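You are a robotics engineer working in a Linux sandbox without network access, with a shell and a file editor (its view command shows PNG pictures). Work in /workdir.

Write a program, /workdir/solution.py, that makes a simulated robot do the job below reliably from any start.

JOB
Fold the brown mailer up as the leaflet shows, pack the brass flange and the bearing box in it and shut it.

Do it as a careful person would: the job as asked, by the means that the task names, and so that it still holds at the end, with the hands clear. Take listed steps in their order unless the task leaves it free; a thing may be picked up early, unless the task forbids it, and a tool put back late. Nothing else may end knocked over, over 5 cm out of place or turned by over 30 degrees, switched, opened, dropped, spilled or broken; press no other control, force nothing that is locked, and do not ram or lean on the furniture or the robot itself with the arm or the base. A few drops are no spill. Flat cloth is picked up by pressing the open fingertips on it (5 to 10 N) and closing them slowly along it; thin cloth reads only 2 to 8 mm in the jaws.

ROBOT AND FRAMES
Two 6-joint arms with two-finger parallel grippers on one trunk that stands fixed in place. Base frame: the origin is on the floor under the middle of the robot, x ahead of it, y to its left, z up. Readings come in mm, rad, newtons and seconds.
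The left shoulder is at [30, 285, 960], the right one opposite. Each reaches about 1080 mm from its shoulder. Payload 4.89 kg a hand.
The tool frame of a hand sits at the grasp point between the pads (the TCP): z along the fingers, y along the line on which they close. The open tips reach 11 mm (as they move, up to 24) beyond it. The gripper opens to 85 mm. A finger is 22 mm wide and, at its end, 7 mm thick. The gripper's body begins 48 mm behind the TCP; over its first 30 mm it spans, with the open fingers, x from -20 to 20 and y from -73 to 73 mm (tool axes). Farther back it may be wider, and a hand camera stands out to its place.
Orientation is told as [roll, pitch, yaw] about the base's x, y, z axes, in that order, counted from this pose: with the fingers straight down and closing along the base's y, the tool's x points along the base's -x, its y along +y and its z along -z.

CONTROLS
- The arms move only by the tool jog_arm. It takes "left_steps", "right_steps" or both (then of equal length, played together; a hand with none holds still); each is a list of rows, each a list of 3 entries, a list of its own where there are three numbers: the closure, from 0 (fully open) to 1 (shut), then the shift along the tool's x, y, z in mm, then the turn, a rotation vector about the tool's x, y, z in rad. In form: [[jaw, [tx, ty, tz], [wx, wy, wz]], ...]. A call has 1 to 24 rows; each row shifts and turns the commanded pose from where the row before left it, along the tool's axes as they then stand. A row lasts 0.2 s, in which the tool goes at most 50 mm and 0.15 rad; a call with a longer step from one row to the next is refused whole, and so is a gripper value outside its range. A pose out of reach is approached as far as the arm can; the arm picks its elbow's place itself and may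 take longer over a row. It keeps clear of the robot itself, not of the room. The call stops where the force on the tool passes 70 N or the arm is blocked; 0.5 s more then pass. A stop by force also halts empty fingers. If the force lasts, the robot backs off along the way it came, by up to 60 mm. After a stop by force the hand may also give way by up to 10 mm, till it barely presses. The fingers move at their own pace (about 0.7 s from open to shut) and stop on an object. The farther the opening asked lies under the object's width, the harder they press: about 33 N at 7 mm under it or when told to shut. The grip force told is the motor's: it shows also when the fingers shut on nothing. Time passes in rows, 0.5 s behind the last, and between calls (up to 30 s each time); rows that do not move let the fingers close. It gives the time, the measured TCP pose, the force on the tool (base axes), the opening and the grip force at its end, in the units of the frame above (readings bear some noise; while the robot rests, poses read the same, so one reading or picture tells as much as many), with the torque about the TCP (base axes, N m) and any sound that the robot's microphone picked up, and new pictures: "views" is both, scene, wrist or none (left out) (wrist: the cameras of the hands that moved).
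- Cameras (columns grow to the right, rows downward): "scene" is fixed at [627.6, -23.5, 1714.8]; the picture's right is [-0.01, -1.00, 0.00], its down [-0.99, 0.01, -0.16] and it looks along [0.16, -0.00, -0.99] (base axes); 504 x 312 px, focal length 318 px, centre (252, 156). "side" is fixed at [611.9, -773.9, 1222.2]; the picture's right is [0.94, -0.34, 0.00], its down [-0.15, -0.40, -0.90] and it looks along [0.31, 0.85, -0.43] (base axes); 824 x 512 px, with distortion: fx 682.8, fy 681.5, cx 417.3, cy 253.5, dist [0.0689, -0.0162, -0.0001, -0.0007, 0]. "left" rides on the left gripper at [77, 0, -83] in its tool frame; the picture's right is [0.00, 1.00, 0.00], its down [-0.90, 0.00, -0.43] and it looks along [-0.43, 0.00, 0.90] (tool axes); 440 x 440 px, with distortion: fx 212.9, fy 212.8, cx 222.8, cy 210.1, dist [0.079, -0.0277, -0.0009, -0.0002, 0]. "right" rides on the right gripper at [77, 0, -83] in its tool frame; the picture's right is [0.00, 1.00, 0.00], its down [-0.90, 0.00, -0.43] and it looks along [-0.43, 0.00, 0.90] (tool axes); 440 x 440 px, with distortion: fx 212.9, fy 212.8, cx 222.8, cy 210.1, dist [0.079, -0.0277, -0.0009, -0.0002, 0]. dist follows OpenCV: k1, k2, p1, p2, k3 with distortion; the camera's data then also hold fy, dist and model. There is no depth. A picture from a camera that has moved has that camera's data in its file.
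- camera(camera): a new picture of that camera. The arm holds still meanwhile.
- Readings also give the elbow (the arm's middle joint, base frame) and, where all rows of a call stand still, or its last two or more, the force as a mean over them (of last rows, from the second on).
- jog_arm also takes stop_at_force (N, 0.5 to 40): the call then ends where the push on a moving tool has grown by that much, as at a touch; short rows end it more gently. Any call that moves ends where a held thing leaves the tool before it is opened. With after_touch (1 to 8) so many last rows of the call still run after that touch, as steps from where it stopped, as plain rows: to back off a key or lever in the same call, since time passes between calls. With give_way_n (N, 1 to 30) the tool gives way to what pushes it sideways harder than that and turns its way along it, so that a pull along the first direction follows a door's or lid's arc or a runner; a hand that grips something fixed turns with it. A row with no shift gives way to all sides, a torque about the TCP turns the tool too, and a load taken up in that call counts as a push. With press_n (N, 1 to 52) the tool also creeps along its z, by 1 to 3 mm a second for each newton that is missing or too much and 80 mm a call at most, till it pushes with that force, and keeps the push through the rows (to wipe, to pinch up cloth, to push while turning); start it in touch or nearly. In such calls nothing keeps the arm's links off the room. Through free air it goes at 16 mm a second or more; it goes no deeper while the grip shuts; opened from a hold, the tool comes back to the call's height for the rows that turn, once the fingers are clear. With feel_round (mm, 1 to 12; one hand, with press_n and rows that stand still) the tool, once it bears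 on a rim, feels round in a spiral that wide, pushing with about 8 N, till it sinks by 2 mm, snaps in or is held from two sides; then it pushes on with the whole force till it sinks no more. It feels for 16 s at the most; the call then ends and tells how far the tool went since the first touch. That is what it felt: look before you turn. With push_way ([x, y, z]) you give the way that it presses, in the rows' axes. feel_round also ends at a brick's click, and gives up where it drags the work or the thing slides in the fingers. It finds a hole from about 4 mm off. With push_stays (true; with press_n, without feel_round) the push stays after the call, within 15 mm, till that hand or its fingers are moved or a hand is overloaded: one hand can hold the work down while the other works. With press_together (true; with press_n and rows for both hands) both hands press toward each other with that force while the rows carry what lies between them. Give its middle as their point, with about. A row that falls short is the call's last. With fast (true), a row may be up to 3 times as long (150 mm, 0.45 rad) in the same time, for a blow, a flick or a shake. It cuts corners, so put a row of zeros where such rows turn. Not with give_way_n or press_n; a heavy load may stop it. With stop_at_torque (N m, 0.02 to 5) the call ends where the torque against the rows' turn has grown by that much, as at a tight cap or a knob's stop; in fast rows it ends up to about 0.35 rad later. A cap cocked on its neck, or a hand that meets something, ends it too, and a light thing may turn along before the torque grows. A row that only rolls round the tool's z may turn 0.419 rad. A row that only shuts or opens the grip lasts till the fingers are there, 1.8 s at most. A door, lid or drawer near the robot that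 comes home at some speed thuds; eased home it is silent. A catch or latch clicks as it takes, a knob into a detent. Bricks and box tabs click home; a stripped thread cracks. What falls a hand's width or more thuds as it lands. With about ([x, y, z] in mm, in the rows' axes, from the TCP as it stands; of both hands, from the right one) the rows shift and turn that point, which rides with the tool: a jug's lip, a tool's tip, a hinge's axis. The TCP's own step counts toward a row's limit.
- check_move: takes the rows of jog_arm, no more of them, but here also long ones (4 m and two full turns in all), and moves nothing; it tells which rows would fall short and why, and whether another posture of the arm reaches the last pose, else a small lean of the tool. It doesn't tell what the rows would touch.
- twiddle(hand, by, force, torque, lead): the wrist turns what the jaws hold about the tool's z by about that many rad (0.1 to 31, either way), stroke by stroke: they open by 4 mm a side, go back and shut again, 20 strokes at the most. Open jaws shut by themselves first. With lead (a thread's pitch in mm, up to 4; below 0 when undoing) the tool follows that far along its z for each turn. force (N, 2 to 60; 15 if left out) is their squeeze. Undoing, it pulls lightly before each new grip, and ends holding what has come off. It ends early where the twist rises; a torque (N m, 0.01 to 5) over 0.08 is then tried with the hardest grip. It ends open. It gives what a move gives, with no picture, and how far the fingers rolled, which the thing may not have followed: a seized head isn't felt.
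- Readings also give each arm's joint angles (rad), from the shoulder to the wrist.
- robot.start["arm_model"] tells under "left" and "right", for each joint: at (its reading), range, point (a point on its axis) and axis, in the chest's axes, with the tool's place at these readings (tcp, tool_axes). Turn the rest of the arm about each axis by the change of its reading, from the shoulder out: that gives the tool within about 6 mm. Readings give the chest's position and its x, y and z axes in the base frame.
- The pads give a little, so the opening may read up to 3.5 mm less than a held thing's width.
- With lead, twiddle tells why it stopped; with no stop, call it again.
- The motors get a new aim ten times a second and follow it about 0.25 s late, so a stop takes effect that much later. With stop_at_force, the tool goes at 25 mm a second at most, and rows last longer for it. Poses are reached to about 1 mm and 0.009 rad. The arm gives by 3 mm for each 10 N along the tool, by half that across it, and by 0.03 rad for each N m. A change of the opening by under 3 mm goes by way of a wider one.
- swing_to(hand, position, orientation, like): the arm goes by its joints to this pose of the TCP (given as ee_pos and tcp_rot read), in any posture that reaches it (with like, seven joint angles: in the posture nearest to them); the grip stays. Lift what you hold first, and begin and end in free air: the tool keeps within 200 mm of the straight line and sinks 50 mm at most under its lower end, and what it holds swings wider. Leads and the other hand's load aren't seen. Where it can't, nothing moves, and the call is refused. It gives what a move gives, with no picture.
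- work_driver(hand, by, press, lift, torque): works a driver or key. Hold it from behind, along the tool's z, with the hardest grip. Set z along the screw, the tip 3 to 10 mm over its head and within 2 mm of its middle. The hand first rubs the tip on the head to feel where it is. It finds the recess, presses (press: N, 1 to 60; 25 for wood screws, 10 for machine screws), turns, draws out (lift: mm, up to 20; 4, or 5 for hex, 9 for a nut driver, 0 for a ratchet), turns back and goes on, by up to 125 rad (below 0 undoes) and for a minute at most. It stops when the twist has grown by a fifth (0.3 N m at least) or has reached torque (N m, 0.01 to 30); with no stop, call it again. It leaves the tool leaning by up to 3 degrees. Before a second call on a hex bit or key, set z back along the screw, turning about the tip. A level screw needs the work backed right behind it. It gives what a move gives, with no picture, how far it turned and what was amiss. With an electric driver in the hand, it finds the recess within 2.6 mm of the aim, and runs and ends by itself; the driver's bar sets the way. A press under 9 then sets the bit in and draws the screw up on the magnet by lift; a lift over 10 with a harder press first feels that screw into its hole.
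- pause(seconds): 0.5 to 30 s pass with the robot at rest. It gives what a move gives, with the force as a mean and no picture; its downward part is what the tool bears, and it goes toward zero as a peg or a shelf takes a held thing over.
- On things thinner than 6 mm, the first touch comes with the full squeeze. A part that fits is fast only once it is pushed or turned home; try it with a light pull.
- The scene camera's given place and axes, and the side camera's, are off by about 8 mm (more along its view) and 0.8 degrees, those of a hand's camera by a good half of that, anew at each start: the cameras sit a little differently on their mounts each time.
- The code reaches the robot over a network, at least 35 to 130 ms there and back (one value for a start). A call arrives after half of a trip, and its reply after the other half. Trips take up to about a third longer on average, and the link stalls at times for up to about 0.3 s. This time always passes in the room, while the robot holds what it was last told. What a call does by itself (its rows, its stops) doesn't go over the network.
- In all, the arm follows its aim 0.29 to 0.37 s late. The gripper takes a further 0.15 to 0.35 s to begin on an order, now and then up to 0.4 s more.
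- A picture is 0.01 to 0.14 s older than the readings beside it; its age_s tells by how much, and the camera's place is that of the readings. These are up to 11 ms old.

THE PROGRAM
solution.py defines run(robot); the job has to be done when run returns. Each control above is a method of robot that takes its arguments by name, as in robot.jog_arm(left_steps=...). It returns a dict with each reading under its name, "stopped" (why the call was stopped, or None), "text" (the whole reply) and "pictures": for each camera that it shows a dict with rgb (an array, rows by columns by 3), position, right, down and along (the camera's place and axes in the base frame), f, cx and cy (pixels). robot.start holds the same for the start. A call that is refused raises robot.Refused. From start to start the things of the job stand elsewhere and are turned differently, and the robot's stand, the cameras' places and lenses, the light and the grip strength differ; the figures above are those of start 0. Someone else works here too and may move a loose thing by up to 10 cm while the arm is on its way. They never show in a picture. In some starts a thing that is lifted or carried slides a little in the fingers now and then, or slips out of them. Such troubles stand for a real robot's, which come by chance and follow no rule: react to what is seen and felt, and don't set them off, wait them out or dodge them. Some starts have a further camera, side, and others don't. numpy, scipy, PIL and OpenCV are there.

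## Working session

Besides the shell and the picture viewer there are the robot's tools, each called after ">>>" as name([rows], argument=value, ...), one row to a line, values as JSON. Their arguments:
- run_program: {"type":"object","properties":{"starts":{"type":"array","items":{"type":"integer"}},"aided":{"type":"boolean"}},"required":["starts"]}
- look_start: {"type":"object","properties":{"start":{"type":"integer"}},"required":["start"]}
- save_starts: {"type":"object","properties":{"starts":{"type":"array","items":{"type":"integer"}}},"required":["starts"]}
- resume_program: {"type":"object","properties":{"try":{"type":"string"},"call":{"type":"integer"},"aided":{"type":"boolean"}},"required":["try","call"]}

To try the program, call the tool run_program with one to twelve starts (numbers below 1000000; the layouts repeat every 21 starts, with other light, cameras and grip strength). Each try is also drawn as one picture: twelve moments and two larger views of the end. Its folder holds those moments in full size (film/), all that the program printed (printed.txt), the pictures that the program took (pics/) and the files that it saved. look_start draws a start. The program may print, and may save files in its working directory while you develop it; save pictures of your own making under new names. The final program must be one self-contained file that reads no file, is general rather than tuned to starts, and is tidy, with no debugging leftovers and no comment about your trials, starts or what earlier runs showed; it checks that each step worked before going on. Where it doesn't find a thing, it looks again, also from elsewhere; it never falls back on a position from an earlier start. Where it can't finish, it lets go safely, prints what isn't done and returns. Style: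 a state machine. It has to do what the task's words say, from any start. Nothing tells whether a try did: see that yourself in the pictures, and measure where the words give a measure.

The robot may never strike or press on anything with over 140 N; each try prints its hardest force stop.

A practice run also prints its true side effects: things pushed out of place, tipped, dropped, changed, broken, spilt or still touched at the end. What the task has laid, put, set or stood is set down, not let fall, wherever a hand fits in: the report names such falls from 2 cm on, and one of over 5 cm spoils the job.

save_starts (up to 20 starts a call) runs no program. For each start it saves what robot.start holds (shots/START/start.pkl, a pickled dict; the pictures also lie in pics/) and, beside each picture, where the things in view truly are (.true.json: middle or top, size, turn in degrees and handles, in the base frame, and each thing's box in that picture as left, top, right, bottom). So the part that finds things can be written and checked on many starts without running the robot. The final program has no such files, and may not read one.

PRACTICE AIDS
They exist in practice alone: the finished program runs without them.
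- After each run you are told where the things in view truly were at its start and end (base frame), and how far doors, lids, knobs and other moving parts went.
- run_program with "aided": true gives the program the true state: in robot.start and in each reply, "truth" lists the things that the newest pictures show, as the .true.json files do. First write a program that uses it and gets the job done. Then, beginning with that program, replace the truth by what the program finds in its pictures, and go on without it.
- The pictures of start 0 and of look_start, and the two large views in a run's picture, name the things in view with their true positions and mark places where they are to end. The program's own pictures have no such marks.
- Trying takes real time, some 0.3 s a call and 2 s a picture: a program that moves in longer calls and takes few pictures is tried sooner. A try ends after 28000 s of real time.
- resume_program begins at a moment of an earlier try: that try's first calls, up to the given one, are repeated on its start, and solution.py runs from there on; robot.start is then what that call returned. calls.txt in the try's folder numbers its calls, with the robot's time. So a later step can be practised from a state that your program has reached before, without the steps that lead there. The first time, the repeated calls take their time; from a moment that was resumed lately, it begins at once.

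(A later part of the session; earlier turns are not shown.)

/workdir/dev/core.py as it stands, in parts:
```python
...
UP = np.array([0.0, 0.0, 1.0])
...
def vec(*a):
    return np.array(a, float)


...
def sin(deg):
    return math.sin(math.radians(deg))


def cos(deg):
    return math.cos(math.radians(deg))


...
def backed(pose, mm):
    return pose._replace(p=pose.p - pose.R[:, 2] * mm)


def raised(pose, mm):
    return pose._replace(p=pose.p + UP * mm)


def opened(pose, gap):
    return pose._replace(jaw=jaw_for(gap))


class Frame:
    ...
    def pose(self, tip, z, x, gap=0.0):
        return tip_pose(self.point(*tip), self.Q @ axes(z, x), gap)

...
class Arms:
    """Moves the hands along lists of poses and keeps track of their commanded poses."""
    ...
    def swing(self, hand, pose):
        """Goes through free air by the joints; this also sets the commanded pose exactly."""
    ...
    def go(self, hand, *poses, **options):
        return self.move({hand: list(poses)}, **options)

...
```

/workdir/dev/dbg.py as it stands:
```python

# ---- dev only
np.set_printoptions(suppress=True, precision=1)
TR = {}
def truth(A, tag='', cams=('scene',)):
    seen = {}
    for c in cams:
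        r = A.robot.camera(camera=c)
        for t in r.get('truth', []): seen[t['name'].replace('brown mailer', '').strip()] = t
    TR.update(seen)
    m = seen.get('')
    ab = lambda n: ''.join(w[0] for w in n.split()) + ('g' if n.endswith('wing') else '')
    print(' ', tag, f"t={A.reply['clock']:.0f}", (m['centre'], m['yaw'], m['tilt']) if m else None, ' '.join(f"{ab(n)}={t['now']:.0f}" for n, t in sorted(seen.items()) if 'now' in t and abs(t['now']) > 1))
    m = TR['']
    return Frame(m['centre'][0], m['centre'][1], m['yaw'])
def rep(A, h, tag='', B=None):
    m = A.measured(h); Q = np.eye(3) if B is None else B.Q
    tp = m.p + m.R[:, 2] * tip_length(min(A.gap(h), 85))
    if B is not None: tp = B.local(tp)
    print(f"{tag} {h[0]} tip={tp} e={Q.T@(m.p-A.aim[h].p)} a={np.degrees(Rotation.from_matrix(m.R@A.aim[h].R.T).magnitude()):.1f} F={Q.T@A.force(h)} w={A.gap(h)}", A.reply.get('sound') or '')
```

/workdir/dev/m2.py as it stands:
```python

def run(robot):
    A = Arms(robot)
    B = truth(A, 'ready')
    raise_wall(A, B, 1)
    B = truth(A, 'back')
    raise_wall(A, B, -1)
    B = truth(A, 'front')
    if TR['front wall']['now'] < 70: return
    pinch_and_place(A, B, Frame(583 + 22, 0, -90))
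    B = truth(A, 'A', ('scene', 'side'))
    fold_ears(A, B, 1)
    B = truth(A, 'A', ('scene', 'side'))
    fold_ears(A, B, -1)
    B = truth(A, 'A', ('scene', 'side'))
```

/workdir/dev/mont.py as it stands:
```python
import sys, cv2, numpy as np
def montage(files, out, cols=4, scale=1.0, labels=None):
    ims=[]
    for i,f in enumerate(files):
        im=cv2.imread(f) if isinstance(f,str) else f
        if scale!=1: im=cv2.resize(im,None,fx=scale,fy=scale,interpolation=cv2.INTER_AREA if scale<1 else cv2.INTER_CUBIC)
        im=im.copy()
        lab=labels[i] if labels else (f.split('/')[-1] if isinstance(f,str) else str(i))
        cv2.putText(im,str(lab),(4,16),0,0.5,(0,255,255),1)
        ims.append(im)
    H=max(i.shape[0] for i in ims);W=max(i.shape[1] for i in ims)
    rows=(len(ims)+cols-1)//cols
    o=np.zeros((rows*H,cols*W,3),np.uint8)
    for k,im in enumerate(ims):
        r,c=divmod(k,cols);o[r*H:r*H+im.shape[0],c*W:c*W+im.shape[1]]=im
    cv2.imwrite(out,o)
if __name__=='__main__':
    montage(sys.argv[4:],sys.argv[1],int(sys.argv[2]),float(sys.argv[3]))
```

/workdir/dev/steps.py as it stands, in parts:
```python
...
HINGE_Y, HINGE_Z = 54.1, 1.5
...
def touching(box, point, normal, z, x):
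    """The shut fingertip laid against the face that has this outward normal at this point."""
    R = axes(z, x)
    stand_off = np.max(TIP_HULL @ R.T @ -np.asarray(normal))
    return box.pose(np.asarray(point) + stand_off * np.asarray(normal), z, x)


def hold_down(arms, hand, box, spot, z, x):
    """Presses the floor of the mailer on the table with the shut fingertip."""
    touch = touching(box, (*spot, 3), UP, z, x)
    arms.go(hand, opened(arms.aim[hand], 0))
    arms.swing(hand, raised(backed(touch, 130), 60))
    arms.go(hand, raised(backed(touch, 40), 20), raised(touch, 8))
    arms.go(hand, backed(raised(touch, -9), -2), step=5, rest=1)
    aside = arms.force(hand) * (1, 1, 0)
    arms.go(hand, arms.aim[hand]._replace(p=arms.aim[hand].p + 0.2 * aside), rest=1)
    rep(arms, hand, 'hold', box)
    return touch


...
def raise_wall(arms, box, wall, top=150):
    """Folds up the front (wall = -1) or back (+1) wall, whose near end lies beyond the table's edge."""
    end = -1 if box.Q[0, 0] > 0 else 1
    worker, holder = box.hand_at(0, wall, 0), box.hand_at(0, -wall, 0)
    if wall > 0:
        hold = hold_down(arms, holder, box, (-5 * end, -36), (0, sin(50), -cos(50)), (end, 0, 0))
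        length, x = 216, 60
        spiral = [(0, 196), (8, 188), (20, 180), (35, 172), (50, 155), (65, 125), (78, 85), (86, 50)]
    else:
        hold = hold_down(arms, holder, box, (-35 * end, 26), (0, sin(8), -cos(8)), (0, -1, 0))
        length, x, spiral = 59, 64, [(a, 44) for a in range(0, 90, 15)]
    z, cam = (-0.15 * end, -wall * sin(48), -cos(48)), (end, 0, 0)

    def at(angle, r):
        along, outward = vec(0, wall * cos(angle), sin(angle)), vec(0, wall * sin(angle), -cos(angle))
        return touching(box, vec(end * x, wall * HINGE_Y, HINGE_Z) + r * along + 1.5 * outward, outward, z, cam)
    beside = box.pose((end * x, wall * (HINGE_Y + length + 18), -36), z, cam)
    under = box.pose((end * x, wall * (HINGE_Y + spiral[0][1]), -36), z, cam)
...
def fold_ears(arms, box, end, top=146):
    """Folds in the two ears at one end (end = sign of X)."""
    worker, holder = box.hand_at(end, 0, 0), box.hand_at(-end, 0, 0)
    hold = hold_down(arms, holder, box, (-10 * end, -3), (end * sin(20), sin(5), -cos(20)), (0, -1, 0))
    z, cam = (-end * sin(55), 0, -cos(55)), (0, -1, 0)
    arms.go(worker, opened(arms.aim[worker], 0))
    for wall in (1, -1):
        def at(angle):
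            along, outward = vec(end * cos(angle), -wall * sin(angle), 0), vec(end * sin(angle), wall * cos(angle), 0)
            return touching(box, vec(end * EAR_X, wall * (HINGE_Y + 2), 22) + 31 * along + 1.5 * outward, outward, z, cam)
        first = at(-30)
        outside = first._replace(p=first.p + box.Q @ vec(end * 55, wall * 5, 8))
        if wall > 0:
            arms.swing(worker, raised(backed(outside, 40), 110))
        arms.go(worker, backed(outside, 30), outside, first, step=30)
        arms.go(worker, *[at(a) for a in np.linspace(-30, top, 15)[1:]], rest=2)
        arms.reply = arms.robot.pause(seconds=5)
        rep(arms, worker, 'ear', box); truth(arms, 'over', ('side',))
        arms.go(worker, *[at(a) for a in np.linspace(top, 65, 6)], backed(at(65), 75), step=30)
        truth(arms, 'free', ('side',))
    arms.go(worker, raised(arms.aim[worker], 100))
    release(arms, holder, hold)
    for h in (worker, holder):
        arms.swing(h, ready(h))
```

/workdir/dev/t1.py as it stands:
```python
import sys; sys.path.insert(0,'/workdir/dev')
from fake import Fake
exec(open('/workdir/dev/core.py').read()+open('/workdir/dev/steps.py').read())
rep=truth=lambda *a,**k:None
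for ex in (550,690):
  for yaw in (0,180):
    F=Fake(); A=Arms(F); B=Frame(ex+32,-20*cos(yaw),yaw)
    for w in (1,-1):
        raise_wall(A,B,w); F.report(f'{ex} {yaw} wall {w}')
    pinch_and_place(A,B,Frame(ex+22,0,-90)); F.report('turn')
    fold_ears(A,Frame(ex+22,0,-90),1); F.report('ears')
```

>>> resume_program(try="013_start8", call=35, aided=true)

```text
start 8: the program ran to its end; ended at 254 s after 107 calls; force stops 0; side effects: none; picture: runs/015_start8/film.png
truly, at the start (base frame, mm): brown mailer middle [761.0, -11.0, 741.0], turned -74.0 degrees; brass flange middle [670.0, -281.0, 748.0], turned 34.0 degrees; brown mailer inside top [765.0, -9.0, 743.0], turned -74.0 degrees; bearing box middle [901.0, 258.0, 749.0], turned 98.0 degrees; brown mailer left inner wall middle [710.0, 165.0, 741.0], turned to 0.0 degrees (shut 90.0, open 0.0); brown mailer left wall top middle [719.0, 134.0, 741.0], turned to 0.0 degrees (shut 90.0, open 0.0); brown mailer left outer wall middle [728.0, 103.0, 741.0], turned to -0.0 degrees (shut 90.0, open 0.0); brown mailer left front ear middle [652.0, 70.0, 741.0], turned to -0.0 degrees (shut 90.0, open 0.0); brown mailer left back ear middle [810.0, 117.0, 741.0], turned to 0.0 degrees (shut 90.0, open 0.0); brown mailer front wall middle [682.0, -34.0, 741.0], turned to 0.0 degrees (shut 90.0, open 0.0); brown mailer left lid wing middle [893.0, 131.0, 741.0], turned to 0.0 degrees (shut 90.0, open 0.0); brown mailer right front ear middle [713.0, -138.0, 741.0], turned to -0.0 degrees (shut 90.0, open 0.0); brown mailer back wall middle [842.0, 13.0, 741.0], turned to -0.0 degrees (shut 90.0, open 0.0); brown mailer right inner wall middle [813.0, -186.0, 741.0], turned to 0.0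 degrees (shut 90.0, open 0.0); brown mailer right wall top middle [804.0, -155.0, 741.0], turned to 0.0 degrees (shut 90.0, open 0.0); brown mailer right outer wall middle [795.0, -124.0, 741.0], turned to -0.0 degrees (shut 90.0, open 0.0)
truly, at the end (base frame, mm): brown mailer middle [605.0, 0.0, 741.0], turned -89.0 degrees; brass flange middle [670.0, -281.0, 748.0], turned 34.0 degrees; brown mailer inside top [609.0, 0.0, 743.0], turned -89.0 degrees; bearing box middle [901.0, 258.0, 749.0], turned 98.0 degrees; brown mailer left inner wall middle [603.0, 183.0, 742.0], turned to -0.1 degrees (shut 90.0, open 0.0); brown mailer right inner wall middle [607.0, -183.0, 742.0], turned to 0.2 degrees (shut 90.0, open 0.0); brown mailer left wall top middle [603.0, 151.0, 742.0], turned to -0.1 degrees (shut 90.0, open 0.0); brown mailer right wall top middle [606.0, -151.0, 742.0], turned to -0.2 degrees (shut 90.0, open 0.0); brown mailer right front ear middle [568.0, -88.0, 774.0], turned to 83.3 degrees (shut 90.0, open 0.0); brown mailer left front ear middle [566.0, 87.0, 774.0], turned to 83.9 degrees (shut 90.0, open 0.0); brown mailer left outer wall middle [604.0, 118.0, 742.0], turned to 0.1 degrees (shut 90.0, open 0.0); brown mailer right outer wall middle [606.0, -118.0, 742.0], turned to 0.0 degrees (shut 90.0, open 0.0); brown mailer left lid wing middle [704.0, 100.0, 813.0], turned to -6.0 degrees (shut 90.0, open 0.0); brown mailer right lid wing middle [704.0, -98.0, 812.0], turned to 0.7 degrees (shut 90.0, open 0.0); brown mailer left back ear middle [684.0, 110.0, 751.0], turned to 0.4 degrees (shut 90.0, open 0.0); brown mailer right back ear middle [687.0, -108.0, 750.0], turned to -1.5 degrees (shut 90.0, open 0.0)
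truly, parts that move: brown mailer left inner wall turns from 90 (shut) to 0 (open) degrees: 0 at the start, -0.1 to 0 on the way, -0.1 at the end; brown mailer left wall top turns from 90 (shut) to 0 (open) degrees: 0 at the start, -0.1 to 0 on the way, -0.1 at the end; brown mailer left outer wall turns from 90 (shut) to 0 (open) degrees: -0 at the start, -0.5 to 0.1 on the way, 0.1 at the end; brown mailer left front ear turns from 90 (shut) to 0 (open) degrees: -0 at the start, -8.5 to 143.5 on the way, 83.9 at the end; brown mailer left back ear turns from 90 (shut) to 0 (open) degrees: 0 at the start, 0 to 0.4 on the way, 0.4 at the end; brown mailer front wall turns from 90 (shut) to 0 (open) degrees: 0 at the start, 0 to 138.8 on the way, 76.4 at the end; brown mailer left lid wing turns from 90 (shut) to 0 (open) degrees: 0 at the start, -17.7 to 0.2 on the way, -6 at the end; brown mailer right front ear turns from 90 (shut) to 0 (open) degrees: -0 at the start, -8.5 to 142.5 on the way, 83.3 at the end
  0.2  0.5] w=0.0 
up l tip=[-60.3  66.2  51.8] e=[-0.3  0.8  0.9] a=0.2 F=[0.1 0.6 4. ] w=0.0 
  up t=70 ([616.0, -21.0, 741.0], 0.0, 0) bw=2 fw=2 l=135
over l tip=[-61.   15.5  38.1] e=[-1.   2.2  7.7] a=0.4 F=[-3.2  5.4 22.1] w=0.0 
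  over t=80 ([616.0, -21.0, 742.0], 1.0, 1) bw=49 fw=2 llwg=-18 l=142 rlwg=-15 tf=-45
  free t=84 ([616.0, -20.0, 741.0], 1.0, 0) bw=20 fw=2 llwg=-6 l=86 tf=-23
  back t=91 ([616.0, -20.0, 741.0], 1.0, 0) bw=20 fw=1 llwg=-6 l=86 rlwg=-2 tf=-23
hold l tip=[35.1 25.7  3.3] e=[ 1.1 -1.5 10.3] a=0.5 F=[-2.8 -1.3 22.5] w=0.0 
under r tip=[-63.5 -98.8 -35.8] e=[ 0.6 -0.8  0.2] a=0.1 F=[-0.8  0.8 -0.7] w=0.3 
up r tip=[-64.4 -76.9  41.4] e=[-0.4 -1.7  0. ] a=0.0 F=[ 0.8 -2.5 -2.7] w=0.3 
  up t=111 ([616.0, -20.0, 741.0], 1.0, 0) bw=20 fw=71 l=85 rlwg=-2 tf=-23
over r tip=[-64.  -20.2  31.2] e=[ 0.1 -2.   3.6] a=0.5 F=[-1.9 -2.8  5.8] w=0.3 
  over t=121 ([616.0, -18.0, 741.0], 0.0, 0) bw=20 fw=139 lfe=-8 l=85 rfe=-8 rlwg=-2
  free t=125 ([616.0, -18.0, 741.0], 0.0, 0) bw=20 fw=82 l=85 rlwg=-2 tf=-23
  front t=135 ([616.0, -18.0, 741.0], 0.0, 0) bw=20 fw=82 llwg=-6 l=85 rlwg=-2 tf=-23
pinch r tip=[ -0.3 -54.4  27. ] e=[-0.3 -0.3 -0.9] a=0.2 F=[ 0.1  1.  -0.2] w=2.7 
  A t=154 ([605.0, 1.0, 741.0], -90.0, 0) llwg=-6 rlwg=-2
hold l tip=[-10.5  -3.    3.4] e=[-0.9  0.1  8.2] a=0.3 F=[-2.  -1.8 15.5] w=0.0 
ear r tip=[66.7 28.1 21.8] e=[ 0.8 -0.8 -0.2] a=0.2 F=[-0.3  0.  -0.2] w=0.0 
  over t=177 ([606.0, 1.0, 741.0], -90.0, 0) bw=18 fw=82 l=84 rbe=-2
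  free t=179 ([606.0, 1.0, 741.0], -90.0, 0) bw=18 fw=82 l=84 rbe=-2
ear r tip=[ 65.9 -28.1  22.1] e=[0.  0.6 0.1] a=0.2 F=[0.3 0.4 0.7] w=0.0 
  over t=191 ([606.0, 0.0, 741.0], -90.0, 0) bw=18 fw=77 l=84 rbe=-2 rfe=142
  free t=194 ([606.0, 0.0, 741.0], -90.0, 0) bw=18 fw=76 llwg=-6 l=84 rfe=83
  A t=202 ([605.0, 0.0, 741.0], -89.0, 0) llwg=-6 rbe=-2 rfe=83
hold r tip=[ 8.9 -1.8  3.2] e=[-0.5  1.3  8. ] a=0.3 F=[ 1.  -1.  17.2] w=0.0 
ear l tip=[-65.5  29.1  21.7] e=[ 0.4  0.3 -0.3] a=0.0 F=[0.1 1.6 0.4] w=0.0 
  over t=226 ([605.0, 0.0, 741.0], -89.0, 0) bw=19 fw=76 llwg=-6 l=84 rbe=-2 rfe=83
  free t=229 ([605.0, 0.0, 741.0], -89.0, 0) bw=19 fw=76 llwg=-6 l=84 rbe=-2 rfe=83
ear l tip=[-65.3 -28.3  22.6] e=[0.6 0.5 0.6] a=0.0 F=[-1.5 -0.5  0.4] w=0.0 
  over t=241 ([605.0, 0.0, 741.0], -89.0, 0) bw=19 fw=79 lfe=143 l=84 rbe=-2 rfe=83
  free t=244 ([605.0, 0.0, 741.0], -89.0, 0) bw=19 fw=76 lfe=84 l=84 rbe=-2 rfe=83
  A t=253 ([605.0, 0.0, 741.0], -89.0, 0) lfe=84 llwg=-6 rbe=-2 rfe=83
```

```bash
cd /workdir && ls runs/015_start8/pics | grep png | tr '\n' ' '; head -5 runs/015_start8/printed.txt; python3 - <<'EOF'
import sys,glob; sys.path.insert(0,'dev')
from mont import *
fs=sorted(glob.glob('runs/015_start8/pics/*side.png'))
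print(fs)
ims=[cv2.imread(f)[100:512,100:700] for f in fs]
montage([ims[i] for i in (1,2,3,5,-1)],'view/a.png',3,0.8,[fs[i][-12:] for i in (1,2,3,5,-1)])
EOF
```

```text
045_scene.png 060_side.png 064_side.png 066_side.png 073_scene.png 088_side.png 092_side.png 094_side.png 100_scene.png 111_scene.png 112_side.png 125_side.png 127_side.png 132_side.png 134_side.png 141_scene.png 142_side.png 155_side.png 157_side.png 162_side.png 164_side.png 170_scene.png 171_side.png   ready t=50 ([615.0, -21.0, 742.0], 1.0, 0) 
hold r tip=[  4.9 -34.8   6.9] e=[0.8 0.  7.9] a=0.4 F=[-0.8 -1.3 18. ] w=0.3 
under l tip=[-62.9 250.1 -35.4] e=[-2.9  0.   0.6] a=0.1 F=[-0.3  0.2  0.5] w=0.0 
up l tip=[-60.3  66.2  51.8] e=[-0.3  0.8  0.9] a=0.2 F=[0.1 0.6 4. ] w=0.0 
  up t=70 ([616.0, -21.0, 741.0], 0.0, 0) bw=2 fw=2 l=135
['runs/015_start8/pics/060_side.png', 'runs/015_start8/pics/064_side.png', 'runs/015_start8/pics/066_side.png', 'runs/015_start8/pics/088_side.png', 'runs/015_start8/pics/092_side.png', 'runs/015_start8/pics/094_side.png', 'runs/015_start8/pics/112_side.png', 'runs/015_start8/pics/125_side.png', 'runs/015_start8/pics/127_side.png', 'runs/015_start8/pics/132_side.png', 'runs/015_start8/pics/134_side.png', 'runs/015_start8/pics/142_side.png', 'runs/015_start8/pics/155_side.png', 'runs/015_start8/pics/157_side.png', 'runs/015_start8/pics/162_side.png', 'runs/015_start8/pics/164_side.png', 'runs/015_start8/pics/171_side.png']
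```

View /workdir/view/a.png

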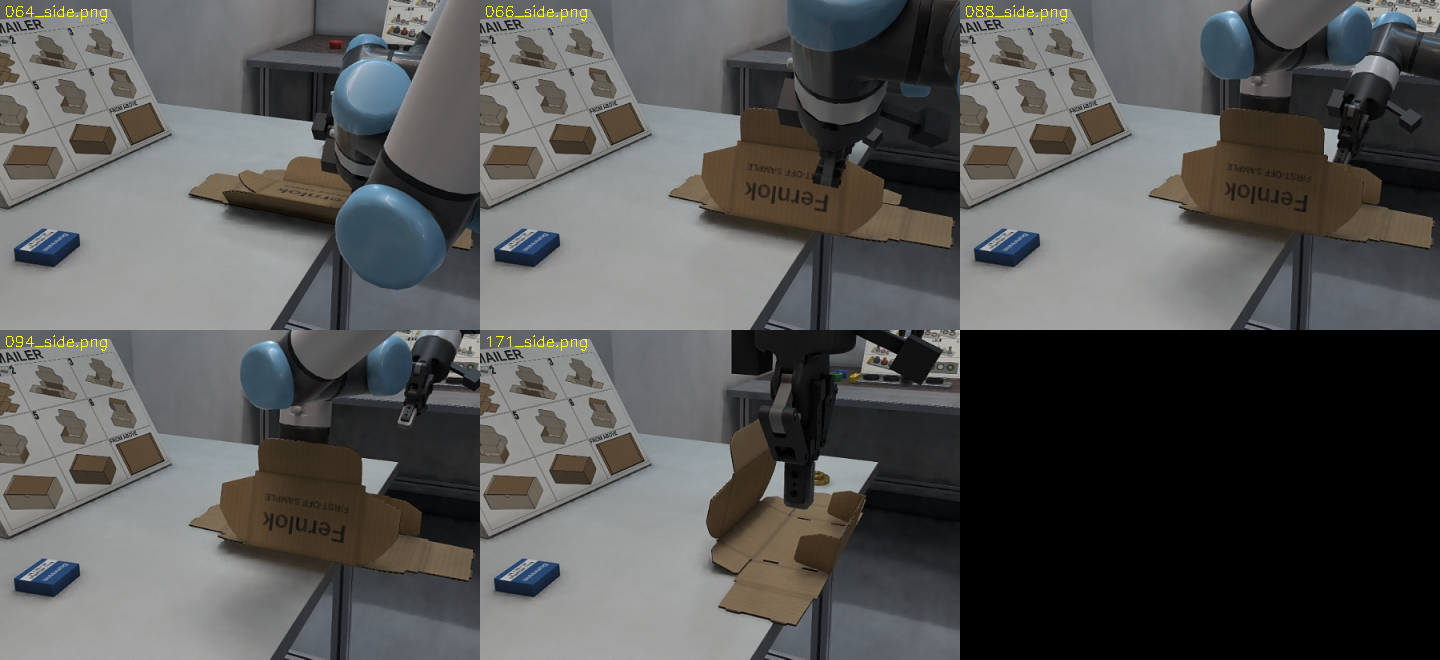

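```bash
cd /workdir && cat > dev/x3.py <<'EOF'

def run(robot):
    A = Arms(robot); arms = A
    box = truth(A)
    wall, end = 1, -1
    hold = hold_down(A, 'right', box, (5, -36), (0, sin(50), -cos(50)), (end, 0, 0))
    worker = 'left'; x = 60
    z, cam = (0.15, -sin(48), -cos(48)), (end, 0, 0)
    def at(angle, r=44):
        along, outward = vec(0, wall * cos(angle), sin(angle)), vec(0, wall * sin(angle), -cos(angle))
        return touching(box, vec(end * x, wall * HINGE_Y, HINGE_Z) + r * along + 1.5 * outward, outward, z, cam)
    beside = box.pose((end * x, HINGE_Y + 234, -36), z, cam)
    under = box.pose((end * x, HINGE_Y + 196, -36), z, cam)
    arms.swing(worker, raised(beside, 170)); arms.go(worker, raised(beside, 50))
    if arms.go(worker, beside, step=5, stop_at_force=12): return
    arms.go(worker, under, step=12, rest=4); rep(A, worker, 'under', box)
    for a, r in ((-4, 196), (0, 196), (4, 196), (8, 196), (12, 196), (18, 196), (25, 196), (35, 196), (45, 196), (60, 190)):
        arms.go(worker, at(a, r), rest=4); rep(A, worker, f'{a}', box); truth(A, '', ('scene', 'side'))
EOF
cat dev/core.py dev/dbg.py dev/steps.py dev/x3.py > solution.py
```

```text
(no output)
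```

>>> resume_program(try="013_start8", call=35, aided=true)

```text
start 8: the program ran to its end; ended at 86 s after 40 calls; force stops 0; side effects: sp mailer is still touched; sp mailer flap is still touched; picture: runs/016_start8/film.png
truly, at the start (base frame, mm): brown mailer middle [761.0, -11.0, 741.0], turned -74.0 degrees; brass flange middle [670.0, -281.0, 748.0], turned 34.0 degrees; brown mailer inside top [765.0, -9.0, 743.0], turned -74.0 degrees; bearing box middle [901.0, 258.0, 749.0], turned 98.0 degrees; brown mailer left inner wall middle [710.0, 165.0, 741.0], turned to 0.0 degrees (shut 90.0, open 0.0); brown mailer left wall top middle [719.0, 134.0, 741.0], turned to 0.0 degrees (shut 90.0, open 0.0); brown mailer left outer wall middle [728.0, 103.0, 741.0], turned to -0.0 degrees (shut 90.0, open 0.0); brown mailer left front ear middle [652.0, 70.0, 741.0], turned to -0.0 degrees (shut 90.0, open 0.0); brown mailer left back ear middle [810.0, 117.0, 741.0], turned to 0.0 degrees (shut 90.0, open 0.0); brown mailer front wall middle [682.0, -34.0, 741.0], turned to 0.0 degrees (shut 90.0, open 0.0); brown mailer left lid wing middle [893.0, 131.0, 741.0], turned to 0.0 degrees (shut 90.0, open 0.0); brown mailer right front ear middle [713.0, -138.0, 741.0], turned to -0.0 degrees (shut 90.0, open 0.0); brown mailer back wall middle [842.0, 13.0, 741.0], turned to -0.0 degrees (shut 90.0, open 0.0); brown mailer right inner wall middle [813.0, -186.0, 741.0], turned to 0.0 degrees (shut 90.0, open 0.0); brown mailer right wall top middle [804.0, -155.0, 741.0], turned to 0.0 degrees (shut 90.0, open 0.0); brown mailer right outer wall middle [795.0, -124.0, 741.0], turned to -0.0 degrees (shut 90.0, open 0.0)
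truly, at the end (base frame, mm): brown mailer middle [616.0, -21.0, 747.0], turned 1.0 degrees; brass flange middle [670.0, -281.0, 748.0], turned 34.0 degrees; brown mailer inside top [616.0, -17.0, 749.0], turned 1.0 degrees; bearing box middle [901.0, 258.0, 749.0], turned 98.0 degrees; brown mailer front wall middle [616.0, -104.0, 741.0], turned to 6.2 degrees (shut 90.0, open 0.0); brown mailer tuck flap middle [614.0, 135.0, 911.0], turned to 3.5 degrees (shut 90.0, open 0.0); brown mailer left lid wing middle [516.0, 97.0, 842.0], turned to 0.2 degrees (shut 90.0, open 0.0); brown mailer right front ear middle [725.0, -102.0, 742.0], turned to 0.2 degrees (shut 90.0, open 0.0); brown mailer lid middle [614.0, 98.0, 842.0], turned to 12.4 degrees (shut 90.0, open 0.0); brown mailer left front ear middle [508.0, -104.0, 742.0], turned to 0.7 degrees (shut 90.0, open 0.0); brown mailer right outer wall middle [734.0, -20.0, 748.0], turned to 1.1 degrees (shut 90.0, open 0.0); brown mailer back wall middle [615.0, 53.0, 774.0], turned to 42.2 degrees (shut 90.0, open 0.0); brown mailer left outer wall middle [498.0, -22.0, 746.0], turned to -0.4 degrees (shut 90.0, open 0.0); brown mailer right wall top middle [766.0, -20.0, 748.0], turned to -0.3 degrees (shut 90.0, open 0.0); brown mailer right back ear middle [723.0, 53.0, 774.0], turned to 0.2 degrees (shut 90.0, open 0.0); brown mailer left wall top middle [465.0, -23.0, 746.0], turned to -0.1 degrees (shut 90.0, open 0.0)
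truly, parts that move: brown mailer left inner wall turns from 90 (shut) to 0 (open) degrees: 0 at the start, 0 to 0 on the way, -0 at the end; brown mailer left wall top turns from 90 (shut) to 0 (open) degrees: 0 at the start, -0.1 to 0 on the way, -0.1 at the end; brown mailer left outer wall turns from 90 (shut) to 0 (open) degrees: -0 at the start, -0.4 to -0 on the way, -0.4 at the end; brown mailer left front ear turns from 90 (shut) to 0 (open) degrees: -0 at the start, -0 to 0.7 on the way, 0.7 at the end; brown mailer left back ear turns from 90 (shut) to 0 (open) degrees: 0 at the start, 0 to 0.4 on the way, 0.4 at the end; brown mailer front wall turns from 90 (shut) to 0 (open) degrees: 0 at the start, 0 to 9.1 on the way, 6.2 at the end; brown mailer left lid wing turns from 90 (shut) to 0 (open) degrees: 0 at the start, 0 to 0.2 on the way, 0.2 at the end; brown mailer right front ear turns from 90 (shut) to 0 (open) degrees: -0 at the start, -0 to 0.2 on the way, 0.2 at the end
   t=50 ([615.0, -21.0, 742.0], 1.0, 0) 
hold r tip=[  4.9 -34.6   6.9] e=[0.6 0.3 7.9] a=0.7 F=[-0.7  1.1 17.9] w=0.3 
under l tip=[-60.1 250.2 -35. ] e=[-0.1  0.2  1. ] a=0.1 F=[ 0.2 -0.3  0. ] w=0.0 
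-4 l tip=[-60.9 249.9 -26.9] e=[-0.9  1.4  1.2] a=0.1 F=[-0.2  0.6 -0.5] w=0.0 
   t=68 ([615.0, -21.0, 741.0], 1.0, 0) bw=1
0 l tip=[-61.5 250.3 -13.1] e=[-1.5  0.2  1.6] a=0.1 F=[-0.1  0.3 -0.2] w=0.0 
   t=70 ([615.0, -21.0, 741.0], 1.0, 0) bw=3 l=3
4 l tip=[-61.1 250.3   0.6] e=[-1.1 -0.5  1.8] a=0.1 F=[-0.8  0.  -0.6] w=0.0 
   t=72 ([615.0, -21.0, 741.0], 1.0, 0) bw=5 l=4
8 l tip=[-62.  250.4  13.1] e=[-2.  -0.1  0.7] a=0.1 F=[-0.6  0.2 -0.6] w=0.0 
   t=74 ([615.0, -21.0, 742.0], 1.0, 1) bw=6 l=5 tf=1
12 l tip=[-61.1 249.8  25.9] e=[-1.1  0.5 -0.2] a=0.1 F=[-0.7 -0.3 -0.3] w=0.0 
   t=76 ([616.0, -21.0, 743.0], 1.0, 2) bw=7 fw=2 l=6 tf=2
18 l tip=[-61.4 245.8  46.4] e=[-1.4  0.2 -0. ] a=0.1 F=[-0.4  1.  -0.4] w=0.0 
   t=78 ([616.0, -21.0, 745.0], 1.0, 3) bw=9 fw=4 l=8 tf=2
25 l tip=[-60.2 237.8  68.8] e=[-0.2 -0.7 -0.9] a=0.1 F=[-0.5  1.  -1.6] w=0.0 
   t=80 ([616.0, -21.0, 746.0], 1.0, 5) bw=12 fw=5 l=10 tf=2
35 l tip=[-62.  224.3  99.3] e=[-2.   0.9 -2.1] a=0.1 F=[0.9 0.5 0.4] w=0.0 
   t=82 ([616.0, -21.0, 749.0], 1.0, 8) bw=14 fw=8 l=12 tf=4
45 l tip=[-58.5 203.8 129. ] e=[ 1.5  1.1 -1. ] a=0.1 F=[ 0.2 -0.1 -1. ] w=0.0 
   t=84 ([616.0, -21.0, 750.0], 1.0, 9) bw=22 fw=9 l=13 row=1 tf=4
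60 l tip=[-59.6 160.7 157.5] e=[ 0.3  0.7 -2.3] a=0.1 F=[ 0.7  0.9 -0.6] w=0.0 
   t=86 ([616.0, -21.0, 747.0], 1.0, 6) bw=42 fw=6 l=12 row=1 tf=4
```

```bash
cd /workdir
python3 - <<'EOF'
s=open('/workdir/dev/steps.py').read()
s=s.replace("spiral = [(0, 196), (8, 188), (20, 180), (35, 172), (50, 155), (65, 125), (78, 85), (86, 50)]","spiral = [(a, 190 + a / 10) for a in range(0, 90, 8)] + [(90, 50)]")
open('/workdir/dev/steps.py','w').write(s)
m=open('/workdir/dev/m2.py').read()
m=m.replace("    raise_wall(A, B, -1)","    if TR['back wall']['now'] < 65: return\n    raise_wall(A, B, -1)")
open('/workdir/dev/m2.py','w').write(m)
EOF
cat dev/core.py dev/dbg.py dev/steps.py dev/m2.py > solution.py
```

```text
(no output)
```

>>> resume_program(try="013_start8", call=35, aided=true)

```text
start 8: the program ran to its end; ended at 257 s after 108 calls; force stops 0; side effects: none; picture: runs/017_start8/film.png
truly, at the start (base frame, mm): brown mailer middle [761.0, -11.0, 741.0], turned -74.0 degrees; brass flange middle [670.0, -281.0, 748.0], turned 34.0 degrees; brown mailer inside top [765.0, -9.0, 743.0], turned -74.0 degrees; bearing box middle [901.0, 258.0, 749.0], turned 98.0 degrees; brown mailer left inner wall middle [710.0, 165.0, 741.0], turned to 0.0 degrees (shut 90.0, open 0.0); brown mailer left wall top middle [719.0, 134.0, 741.0], turned to 0.0 degrees (shut 90.0, open 0.0); brown mailer left outer wall middle [728.0, 103.0, 741.0], turned to -0.0 degrees (shut 90.0, open 0.0); brown mailer left front ear middle [652.0, 70.0, 741.0], turned to -0.0 degrees (shut 90.0, open 0.0); brown mailer left back ear middle [810.0, 117.0, 741.0], turned to 0.0 degrees (shut 90.0, open 0.0); brown mailer front wall middle [682.0, -34.0,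 741.0], turned to 0.0 degrees (shut 90.0, open 0.0); brown mailer left lid wing middle [893.0, 131.0, 741.0], turned to 0.0 degrees (shut 90.0, open 0.0); brown mailer right front ear middle [713.0, -138.0, 741.0], turned to -0.0 degrees (shut 90.0, open 0.0); brown mailer back wall middle [842.0, 13.0, 741.0], turned to -0.0 degrees (shut 90.0, open 0.0); brown mailer right inner wall middle [813.0, -186.0, 741.0], turned to 0.0 degrees (shut 90.0, open 0.0); brown mailer right wall top middle [804.0, -155.0, 741.0], turned to 0.0 degrees (shut 90.0, open 0.0); brown mailer right outer wall middle [795.0, -124.0, 741.0], turned to -0.0 degrees (shut 90.0, open 0.0)
truly, at the end (base frame, mm): brown mailer middle [607.0, -1.0, 741.0], turned -90.0 degrees; brass flange middle [670.0, -281.0, 748.0], turned 34.0 degrees; brown mailer inside top [611.0, -1.0, 743.0], turned -90.0 degrees; bearing box middle [901.0, 258.0, 749.0], turned 98.0 degrees; brown mailer left inner wall middle [607.0, 182.0, 742.0], turned to -0.0 degrees (shut 90.0, open 0.0); brown mailer right inner wall middle [608.0, -184.0, 742.0], turned to 0.2 degrees (shut 90.0, open 0.0); brown mailer right wall top middle [608.0, -152.0, 742.0], turned to -0.2 degrees (shut 90.0, open 0.0); brown mailer left wall top middle [607.0, 150.0, 742.0], turned to -0.1 degrees (shut 90.0, open 0.0); brown mailer right lid wing middle [675.0, -99.0, 852.0], turned to -0.0 degrees (shut 90.0, open 0.0); brown mailer left lid wing middle [674.0, 98.0, 852.0], turned to -0.0 degrees (shut 90.0, open 0.0); brown mailer right front ear middle [565.0, -90.0, 776.0], turned to 80.8 degrees (shut 90.0, open 0.0); brown mailer left front ear middle [564.0, 88.0, 776.0], turned to 79.8 degrees (shut 90.0, open 0.0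); brown mailer right outer wall middle [608.0, -119.0, 742.0], turned to 0.0 degrees (shut 90.0, open 0.0); brown mailer left outer wall middle [607.0, 117.0, 742.0], turned to 0.1 degrees (shut 90.0, open 0.0); brown mailer right back ear middle [678.0, -102.0, 770.0], turned to -45.4 degrees (shut 90.0, open 0.0); brown mailer left back ear middle [678.0, 101.0, 770.0], turned to -45.5 degrees (shut 90.0, open 0.0)
truly, parts that move: brown mailer left inner wall turns from 90 (shut) to 0 (open) degrees: 0 at the start, -0.1 to 0 on the way, -0 at the end; brown mailer left wall top turns from 90 (shut) to 0 (open) degrees: 0 at the start, -0.1 to 0 on the way, -0.1 at the end; brown mailer left outer wall turns from 90 (shut) to 0 (open) degrees: -0 at the start, -1.2 to 0.1 on the way, 0.1 at the end; brown mailer left front ear turns from 90 (shut) to 0 (open) degrees: -0 at the start, -0 to 136.9 on the way, 79.8 at the end; brown mailer left back ear turns from 90 (shut) to 0 (open) degrees: 0 at the start, -78.8 to 0.4 on the way, -45.5 at the end; brown mailer front wall turns from 90 (shut) to 0 (open) degrees: 0 at the start, 0 to 121.2 on the way, 68.2 at the end; brown mailer left lid wing turns from 90 (shut) to 0 (open) degrees: 0 at the start, -0.1 to 0.2 on the way, -0 at the end; brown mailer right front ear turns from 90 (shut) to 0 (open) degrees: -0 at the start, -0 to 138.4 on the way, 80.8 at the end
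] a=0.2 F=[-0.8  1.9  1.7] w=0.0 
  up t=74 ([616.0, -21.0, 741.0], 1.0, 0) bw=86 fw=2 tf=1
over l tip=[-61.   14.5  34.7] e=[-0.9  1.5  4.1] a=0.5 F=[-2.7  6.   9.9] w=0.0 
  over t=84 ([616.0, -22.0, 741.0], 1.0, 0) bw=142 fw=2 lbe=-14 l=-8 tf=1
  free t=88 ([616.0, -21.0, 741.0], 1.0, 0) bw=82 fw=2 tf=1
  back t=96 ([615.0, -22.0, 741.0], 1.0, 0) bw=81 fw=1 tf=1
hold l tip=[38.7 18.7 18.2] e=[ 4.2 -5.7 25.3] a=1.8 F=[-3.3 -6.7 51.2] w=0.0 
under r tip=[-64.7 -99.4 -37.7] e=[-0.6 -1.3 -1.7] a=0.1 F=[-0.4 -0.8  0.3] w=0.3 
up r tip=[-63.7 -76.2  40.7] e=[ 0.4 -1.  -0.6] a=0.2 F=[-0.  -2.7 -2.8] w=0.3 
  up t=117 ([618.0, -35.0, 741.0], -10.0, 0) bw=162 fw=72 lbe=-78 low=-1 l=-37 rbe=-78 tf=-97
over r tip=[-64.8 -22.3  34.3] e=[-1.  -4.2  6.5] a=1.2 F=[ -4.1 -13.3  11.1] w=0.3 
  over t=127 ([618.0, -27.0, 741.0], -15.0, 0) bw=163 fw=121 lbe=-79 low=-1 l=-43 rbe=-79 tf=-93
  free t=131 ([618.0, -28.0, 741.0], -15.0, 0) bw=163 fw=71 lbe=-79 low=-1 l=-41 rbe=-79 tf=-94
  front t=140 ([619.0, -24.0, 741.0], -13.0, 0) bw=97 fw=70 lbe=-45 low=-1 l=-13 tf=-58
pinch r tip=[ -0.1 -53.8  31. ] e=[-0.1  0.3  3.2] a=0.1 F=[-0.4  0.4  3.1] w=3.1 
  A t=159 ([607.0, 0.0, 741.0], -90.0, 0) lbe=-45 rbe=-45
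hold l tip=[-9.9 -2.9  3.1] e=[-0.2  0.7  8. ] a=0.2 F=[-1.4 -1.3 17.5] w=0.0 
ear r tip=[65.6 28.6 21.8] e=[-0.3 -0.3 -0.2] a=0.2 F=[-0.1 -0.4  0. ] w=0.0 
  over t=182 ([607.0, 0.0, 741.0], -90.0, 0) bw=90 fw=71 lbe=-45 l=-15 rbe=-46
  free t=185 ([607.0, 0.0, 741.0], -90.0, 0) bw=90 fw=71 lbe=-45 l=-15 rbe=-46
ear r tip=[ 66.6 -29.6  21.6] e=[ 0.7 -0.8 -0.4] a=0.1 F=[-0.4  0.9  0.5] w=0.0 
  over t=197 ([607.0, 0.0, 741.0], -90.0, 0) bw=90 fw=70 lbe=-45 l=-15 rbe=-46 rfe=138
  free t=200 ([607.0, 0.0, 741.0], -90.0, 0) bw=90 fw=68 lbe=-45 l=-15 rfe=81
  A t=208 ([607.0, 0.0, 741.0], -90.0, 0) lbe=-45 rbe=-46 rfe=81
hold r tip=[ 9.4 -2.1  3.2] e=[0.3 1.5 8. ] a=0.5 F=[-1.6 -0.5 17.4] w=0.0 
ear l tip=[-65.1  29.6  22.3] e=[0.8 0.8 0.3] a=0.2 F=[-0.5 -1.   0.4] w=0.0 
  over t=230 ([607.0, -1.0, 741.0], -90.0, 0) bw=90 fw=68 lbe=-46 l=-15 rbe=-45 rfe=81
  free t=233 ([607.0, -1.0, 741.0], -90.0, 0) bw=90 fw=68 lbe=-46 l=-15 rbe=-45 rfe=81
ear l tip=[-66.  -29.6  22.4] e=[-0.1 -0.8  0.4] a=0.1 F=[-1.  -0.1  0.8] w=0.0 
  over t=245 ([607.0, -1.0, 741.0], -90.0, 0) bw=90 fw=70 lbe=-46 lfe=137 l=-15 rbe=-45 rfe=81
  free t=249 ([607.0, -1.0, 741.0], -90.0, 0) bw=90 fw=68 lfe=80 l=-15 rbe=-45 rfe=81
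  A t=257 ([607.0, -1.0, 741.0], -90.0, 0) lbe=-46 lfe=80 rbe=-45 rfe=81
```

```bash
cd /workdir && python3 - <<'EOF'
s=open('/workdir/dev/steps.py').read()
s=s.replace('''def hold_down(arms, hand, box, spot, z, x):
    """Presses the floor of the mailer on the table with the shut fingertip."""
    touch = touching(box, (*spot, 3), UP, z, x)
    arms.go(hand, opened(arms.aim[hand], 0))
    arms.swing(hand, raised(backed(touch, 130), 60))
    arms.go(hand, raised(backed(touch, 40), 20), raised(touch, 8))
''','''def hold_down(arms, hand, box, spot, z, x, way):
    """Presses the floor of the mailer on the table with the shut fingertip, which comes by the points in way."""
    touch = touching(box, (*spot, 3), UP, z, x)
    way = [box.pose(p, z, x) for p in way] + [raised(touch, 8)]
    arms.go(hand, opened(arms.aim[hand], 0))
    arms.swing(hand, way[0])
    arms.go(hand, *way[1:])
''').replace("backed(raised(touch, -9), -2), step=5","backed(raised(touch, -10), -2), step=5").replace('''    return touch


def release(arms, hand, touch):
    arms.go(hand, raised(touch, 8), step=6)
    arms.go(hand, raised(backed(touch, 40), 20), raised(backed(touch, 130), 60))
''','''    return way[::-1]


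def release(arms, hand, way):
    arms.go(hand, way[0], step=7)
    arms.go(hand, *way[1:])
''')
s=s.replace("(0, sin(50), -cos(50)), (end, 0, 0))","(0, sin(50), -cos(50)), (end, 0, 0),\n                         [(-5 * end, -110, 130), (-5 * end, -45, 40)])")
s=s.replace("(0, sin(8), -cos(8)), (0, -1, 0))","(0, sin(8), -cos(8)), (0, -1, 0),\n                         [(230 * end, 150, 170), (230 * end, -20, 130), (-35 * end, -10, 90), (-35 * end, 22, 30)])")
s=s.replace("-cos(20)), (0, -1, 0))","-cos(20)), (0, -1, 0),\n                     [(-70 * end, -40, 170), (-20 * end, -8, 70)])")
open('/workdir/dev/steps.py','w').write(s)
m=open('/workdir/dev/m2.py').read()
m=m.replace("    raise_wall(A, B, 1)\n","")
open('/workdir/dev/m2.py','w').write(m)
EOF
python3 dev/t1.py | grep -e '-1' | cut -c1-140; cat dev/core.py dev/dbg.py dev/steps.py dev/m2.py > solution.py; sed -n 58,70p runs/017_start8/calls.txt
```

```text
550 0 wall -1 t=68 | l -6..46 -2..46 76..124 113..126 90..97 -6..136 | r -15..7 0..46 117..138 118..188 41..90 -14..19 
ears t=117 | l -6..20 0..38 110..117 118..160 72..90 -6..23 | r -16..0 0..44 103..136 114..163 35..90 -26..0 
550 180 wall -1 t=68 | l -15..7 0..46 117..138 118..188 41..90 -14..19 | r -6..46 -2..46 76..124 113..126 90..97 -6..136 
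ears t=117 | l -6..20 0..38 110..117 118..160 72..90 -6..23 | r -16..0 0..44 103..136 114..163 35..90 -26..0 
690 0 wall 1 t=35 | l -18..13 0..47 104..117 113..173 41..90 -18..23 | r -6..2 0..53 90..117 103..146 40..90 -6..4 
690 0 wall -1 t=68 | l -6..37 0..60 46..117 100..118 90..97 -6..128 | r -11..5 0..50 108..117 118..171 41..90 -7..17 
ears t=117 | l -6..16 0..48 87..117 118..146 72..90 -6..19 | r -12..0 0..56 76..117 106..149 35..90 -20..0 
690 180 wall 1 t=35 | l -6..13 0..53 90..117 113..146 40..90 -6..13 | r -18..10 0..47 102..117 103..173 41..90 -18..23 
690 180 wall -1 t=68 | l -11..5 0..50 108..117 118..171 41..90 -7..17 | r -6..37 0..60 46..117 100..118 90..97 -6..128 
ears t=117 | l -6..16 0..48 87..117 118..146 72..90 -6..19 | r -12..0 0..56 76..117 106..149 35..90 -20..0 
58 95.6 s swing_to
59 95.7 s camera
60 97.6 s jog_arm
61 101.0 s swing_to
62 102.8 s jog_arm
63 104.6 s jog_arm
64 105.7 s jog_arm
65 107.6 s jog_arm
66 109.5 s swing_to
67 110.9 s jog_arm
68 113.8 s jog_arm
69 115.0 s jog_arm
70 117.2 s jog_arm
```

>>> resume_program(try="017_start8", call=58, aided=true)

```text
start 8: the program ran to its end; ended at 261 s after 86 calls; force stops 0; side effects: none; picture: runs/018_start8/film.png
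truly, at the start (base frame, mm): brown mailer middle [761.0, -11.0, 741.0], turned -74.0 degrees; brass flange middle [670.0, -281.0, 748.0], turned 34.0 degrees; brown mailer inside top [765.0, -9.0, 743.0], turned -74.0 degrees; bearing box middle [901.0, 258.0, 749.0], turned 98.0 degrees; brown mailer left inner wall middle [710.0, 165.0, 741.0], turned to 0.0 degrees (shut 90.0, open 0.0); brown mailer left wall top middle [719.0, 134.0, 741.0], turned to 0.0 degrees (shut 90.0, open 0.0); brown mailer left outer wall middle [728.0, 103.0, 741.0], turned to -0.0 degrees (shut 90.0, open 0.0); brown mailer left front ear middle [652.0, 70.0, 741.0], turned to -0.0 degrees (shut 90.0, open 0.0); brown mailer left back ear middle [810.0, 117.0, 741.0], turned to 0.0 degrees (shut 90.0, open 0.0); brown mailer front wall middle [682.0, -34.0, 741.0], turned to 0.0 degrees (shut 90.0, open 0.0); brown mailer left lid wing middle [893.0, 131.0, 741.0], turned to 0.0 degrees (shut 90.0, open 0.0); brown mailer right front ear middle [713.0, -138.0, 741.0], turned to -0.0 degrees (shut 90.0, open 0.0); brown mailer back wall middle [842.0, 13.0, 741.0], turned to -0.0 degrees (shut 90.0, open 0.0); brown mailer right inner wall middle [813.0, -186.0, 741.0], turned to 0.0 degrees (shut 90.0, open 0.0); brown mailer right wall top middle [804.0, -155.0, 741.0], turned to 0.0 degrees (shut 90.0, open 0.0); brown mailer right outer wall middle [795.0, -124.0, 741.0], turned to -0.0 degrees (shut 90.0, open 0.0)
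truly, at the end (base frame, mm): brown mailer middle [605.0, -3.0, 741.0], turned -90.0 degrees; brass flange middle [670.0, -281.0, 748.0], turned 34.0 degrees; brown mailer inside top [609.0, -3.0, 743.0], turned -90.0 degrees; bearing box middle [901.0, 258.0, 749.0], turned 98.0 degrees; brown mailer right inner wall middle [605.0, -186.0, 742.0], turned to 0.2 degrees (shut 90.0, open 0.0); brown mailer left inner wall middle [605.0, 180.0, 742.0], turned to -0.0 degrees (shut 90.0, open 0.0); brown mailer right wall top middle [605.0, -154.0, 742.0], turned to 0.1 degrees (shut 90.0, open 0.0); brown mailer left wall top middle [605.0, 148.0, 742.0], turned to -0.1 degrees (shut 90.0, open 0.0); brown mailer right lid wing middle [687.0, -101.0, 850.0], turned to 0.2 degrees (shut 90.0, open 0.0); brown mailer right front ear middle [568.0, -90.0, 774.0], turned to 83.5 degrees (shut 90.0, open 0.0); brown mailer left lid wing middle [687.0, 96.0, 850.0], turned to 0.2 degrees (shut 90.0, open 0.0); brown mailer left front ear middle [568.0, 85.0, 774.0], turned to 82.9 degrees (shut 90.0, open 0.0); brown mailer right outer wall middle [605.0, -121.0, 742.0], turned to 0.0 degrees (shut 90.0, open 0.0); brown mailer left outer wall middle [605.0, 115.0, 742.0], turned to 0.1 degrees (shut 90.0, open 0.0); brown mailer right back ear middle [643.0, -91.0, 775.0], turned to 81.0 degrees (shut 90.0, open 0.0); brown mailer left back ear middle [643.0, 85.0, 775.0], turned to 82.7 degrees (shut 90.0, open 0.0)
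truly, parts that move: brown mailer left inner wall turns from 90 (shut) to 0 (open) degrees: 0 at the start, 0 to 0 on the way, -0 at the end; brown mailer left wall top turns from 90 (shut) to 0 (open) degrees: 0 at the start, -0.1 to 0 on the way, -0.1 at the end; brown mailer left outer wall turns from 90 (shut) to 0 (open) degrees: -0 at the start, -0.4 to 0.1 on the way, 0.1 at the end; brown mailer left front ear turns from 90 (shut) to 0 (open) degrees: -0 at the start, -11.7 to 141.8 on the way, 82.9 at the end; brown mailer left back ear turns from 90 (shut) to 0 (open) degrees: 0 at the start, -14.4 to 141.8 on the way, 82.7 at the end; brown mailer front wall turns from 90 (shut) to 0 (open) degrees: 0 at the start, 0 to 140.4 on the way, 77 at the end; brown mailer left lid wing turns from 90 (shut) to 0 (open) degrees: 0 at the start, 0 to 0.2 on the way, 0.2 at the end; brown mailer right front ear turns from 90 (shut) to 0 (open) degrees: -0 at the start, -11.7 to 142 on the way, 83.5 at the end
  ready t=96 ([615.0, -22.0, 741.0], 1.0, 0) bw=81 fw=1 tf=1
  back t=96 ([615.0, -22.0, 741.0], 1.0, 0) bw=81 fw=1 tf=1
hold l tip=[35.4 26.9  3.2] e=[ 1.4 -0.2 11.2] a=0.6 F=[-3.3  2.5 25.2] w=0.1 
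under r tip=[-65.2 -99.1 -36.5] e=[-1.1 -0.9 -0.4] a=0.3 F=[0.  0.  0.3] w=0.0 
up r tip=[-64.4 -76.1  41.4] e=[-0.3 -0.8  0.1] a=0.4 F=[ 0.6 -3.4 -1.2] w=0.0 
  up t=118 ([616.0, -22.0, 741.0], 1.0, 0) bw=81 fw=72
over r tip=[-66.  -18.7  31.5] e=[-1.9 -0.5  3.9] a=0.3 F=[-2.1 -2.7  6.4] w=0.0 
  over t=128 ([616.0, -20.0, 741.0], 0.0, 0) bw=81 fw=140 lfe=-12 rfe=-12
  free t=132 ([616.0, -21.0, 741.0], 0.0, 0) bw=81 fw=82
  front t=144 ([615.0, -21.0, 741.0], 0.0, 0) bw=81 fw=82 tf=1
pinch r tip=[ -0.6 -54.1  29.8] e=[-0.6  0.   1.9] a=0.1 F=[0.1 0.7 0.7] w=2.8 
  A t=162 ([604.0, -2.0, 741.0], -90.0, 0) 
hold l tip=[-9.5 -2.9  3.2] e=[0.  0.7 9. ] a=0.4 F=[-1.9 -1.9 19.1] w=0.1 
ear r tip=[65.8 28.3 21.7] e=[-0.1 -0.6 -0.3] a=0.3 F=[1.  0.2 0.7] w=0.1 
  over t=185 ([605.0, -2.0, 741.0], -90.0, 0) bw=78 fw=82 rbe=138
  free t=188 ([605.0, -2.0, 741.0], -90.0, 0) bw=76 fw=82 rbe=81
ear r tip=[ 66.3 -28.7  21.2] e=[ 0.4 -0.  -0.8] a=0.3 F=[ 1.2 -0.2 -0.2] w=0.1 
  over t=202 ([605.0, -2.0, 741.0], -90.0, 0) bw=76 fw=79 rbe=81 rfe=142
  free t=205 ([605.0, -2.0, 741.0], -90.0, 0) bw=76 fw=76 rbe=81 rfe=84
  A t=213 ([605.0, -2.0, 741.0], -90.0, 0) rbe=81 rfe=84
hold r tip=[ 8.4 -1.9  3.3] e=[-0.5  1.1  9.1] a=0.6 F=[-1.  -3.4 19.3] w=0.1 
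ear l tip=[-65.4  29.   22.3] e=[0.4 0.3 0.2] a=0.2 F=[-0.3  0.3 -0.6] w=0.1 
  over t=235 ([605.0, -2.0, 741.0], -90.0, 0) bw=78 fw=76 lbe=141 rbe=81 rfe=84
  free t=238 ([605.0, -2.0, 741.0], -90.0, 0) bw=76 fw=76 lbe=83 rbe=81 rfe=84
ear l tip=[-65.9 -29.   22.6] e=[-0.1 -0.1  0.5] a=0.2 F=[-1.1  1.1  0.7] w=0.1 
  over t=250 ([605.0, -2.0, 741.0], -90.0, 0) bw=76 fw=80 lbe=83 lfe=142 rbe=81 rfe=84
  free t=252 ([605.0, -2.0, 741.0], -90.0, 0) bw=76 fw=77 lbe=83 lfe=83 rbe=81 rfe=84
  A t=261 ([605.0, -3.0, 741.0], -90.0, 0) lbe=83 lfe=83 rbe=81 rfe=84
```

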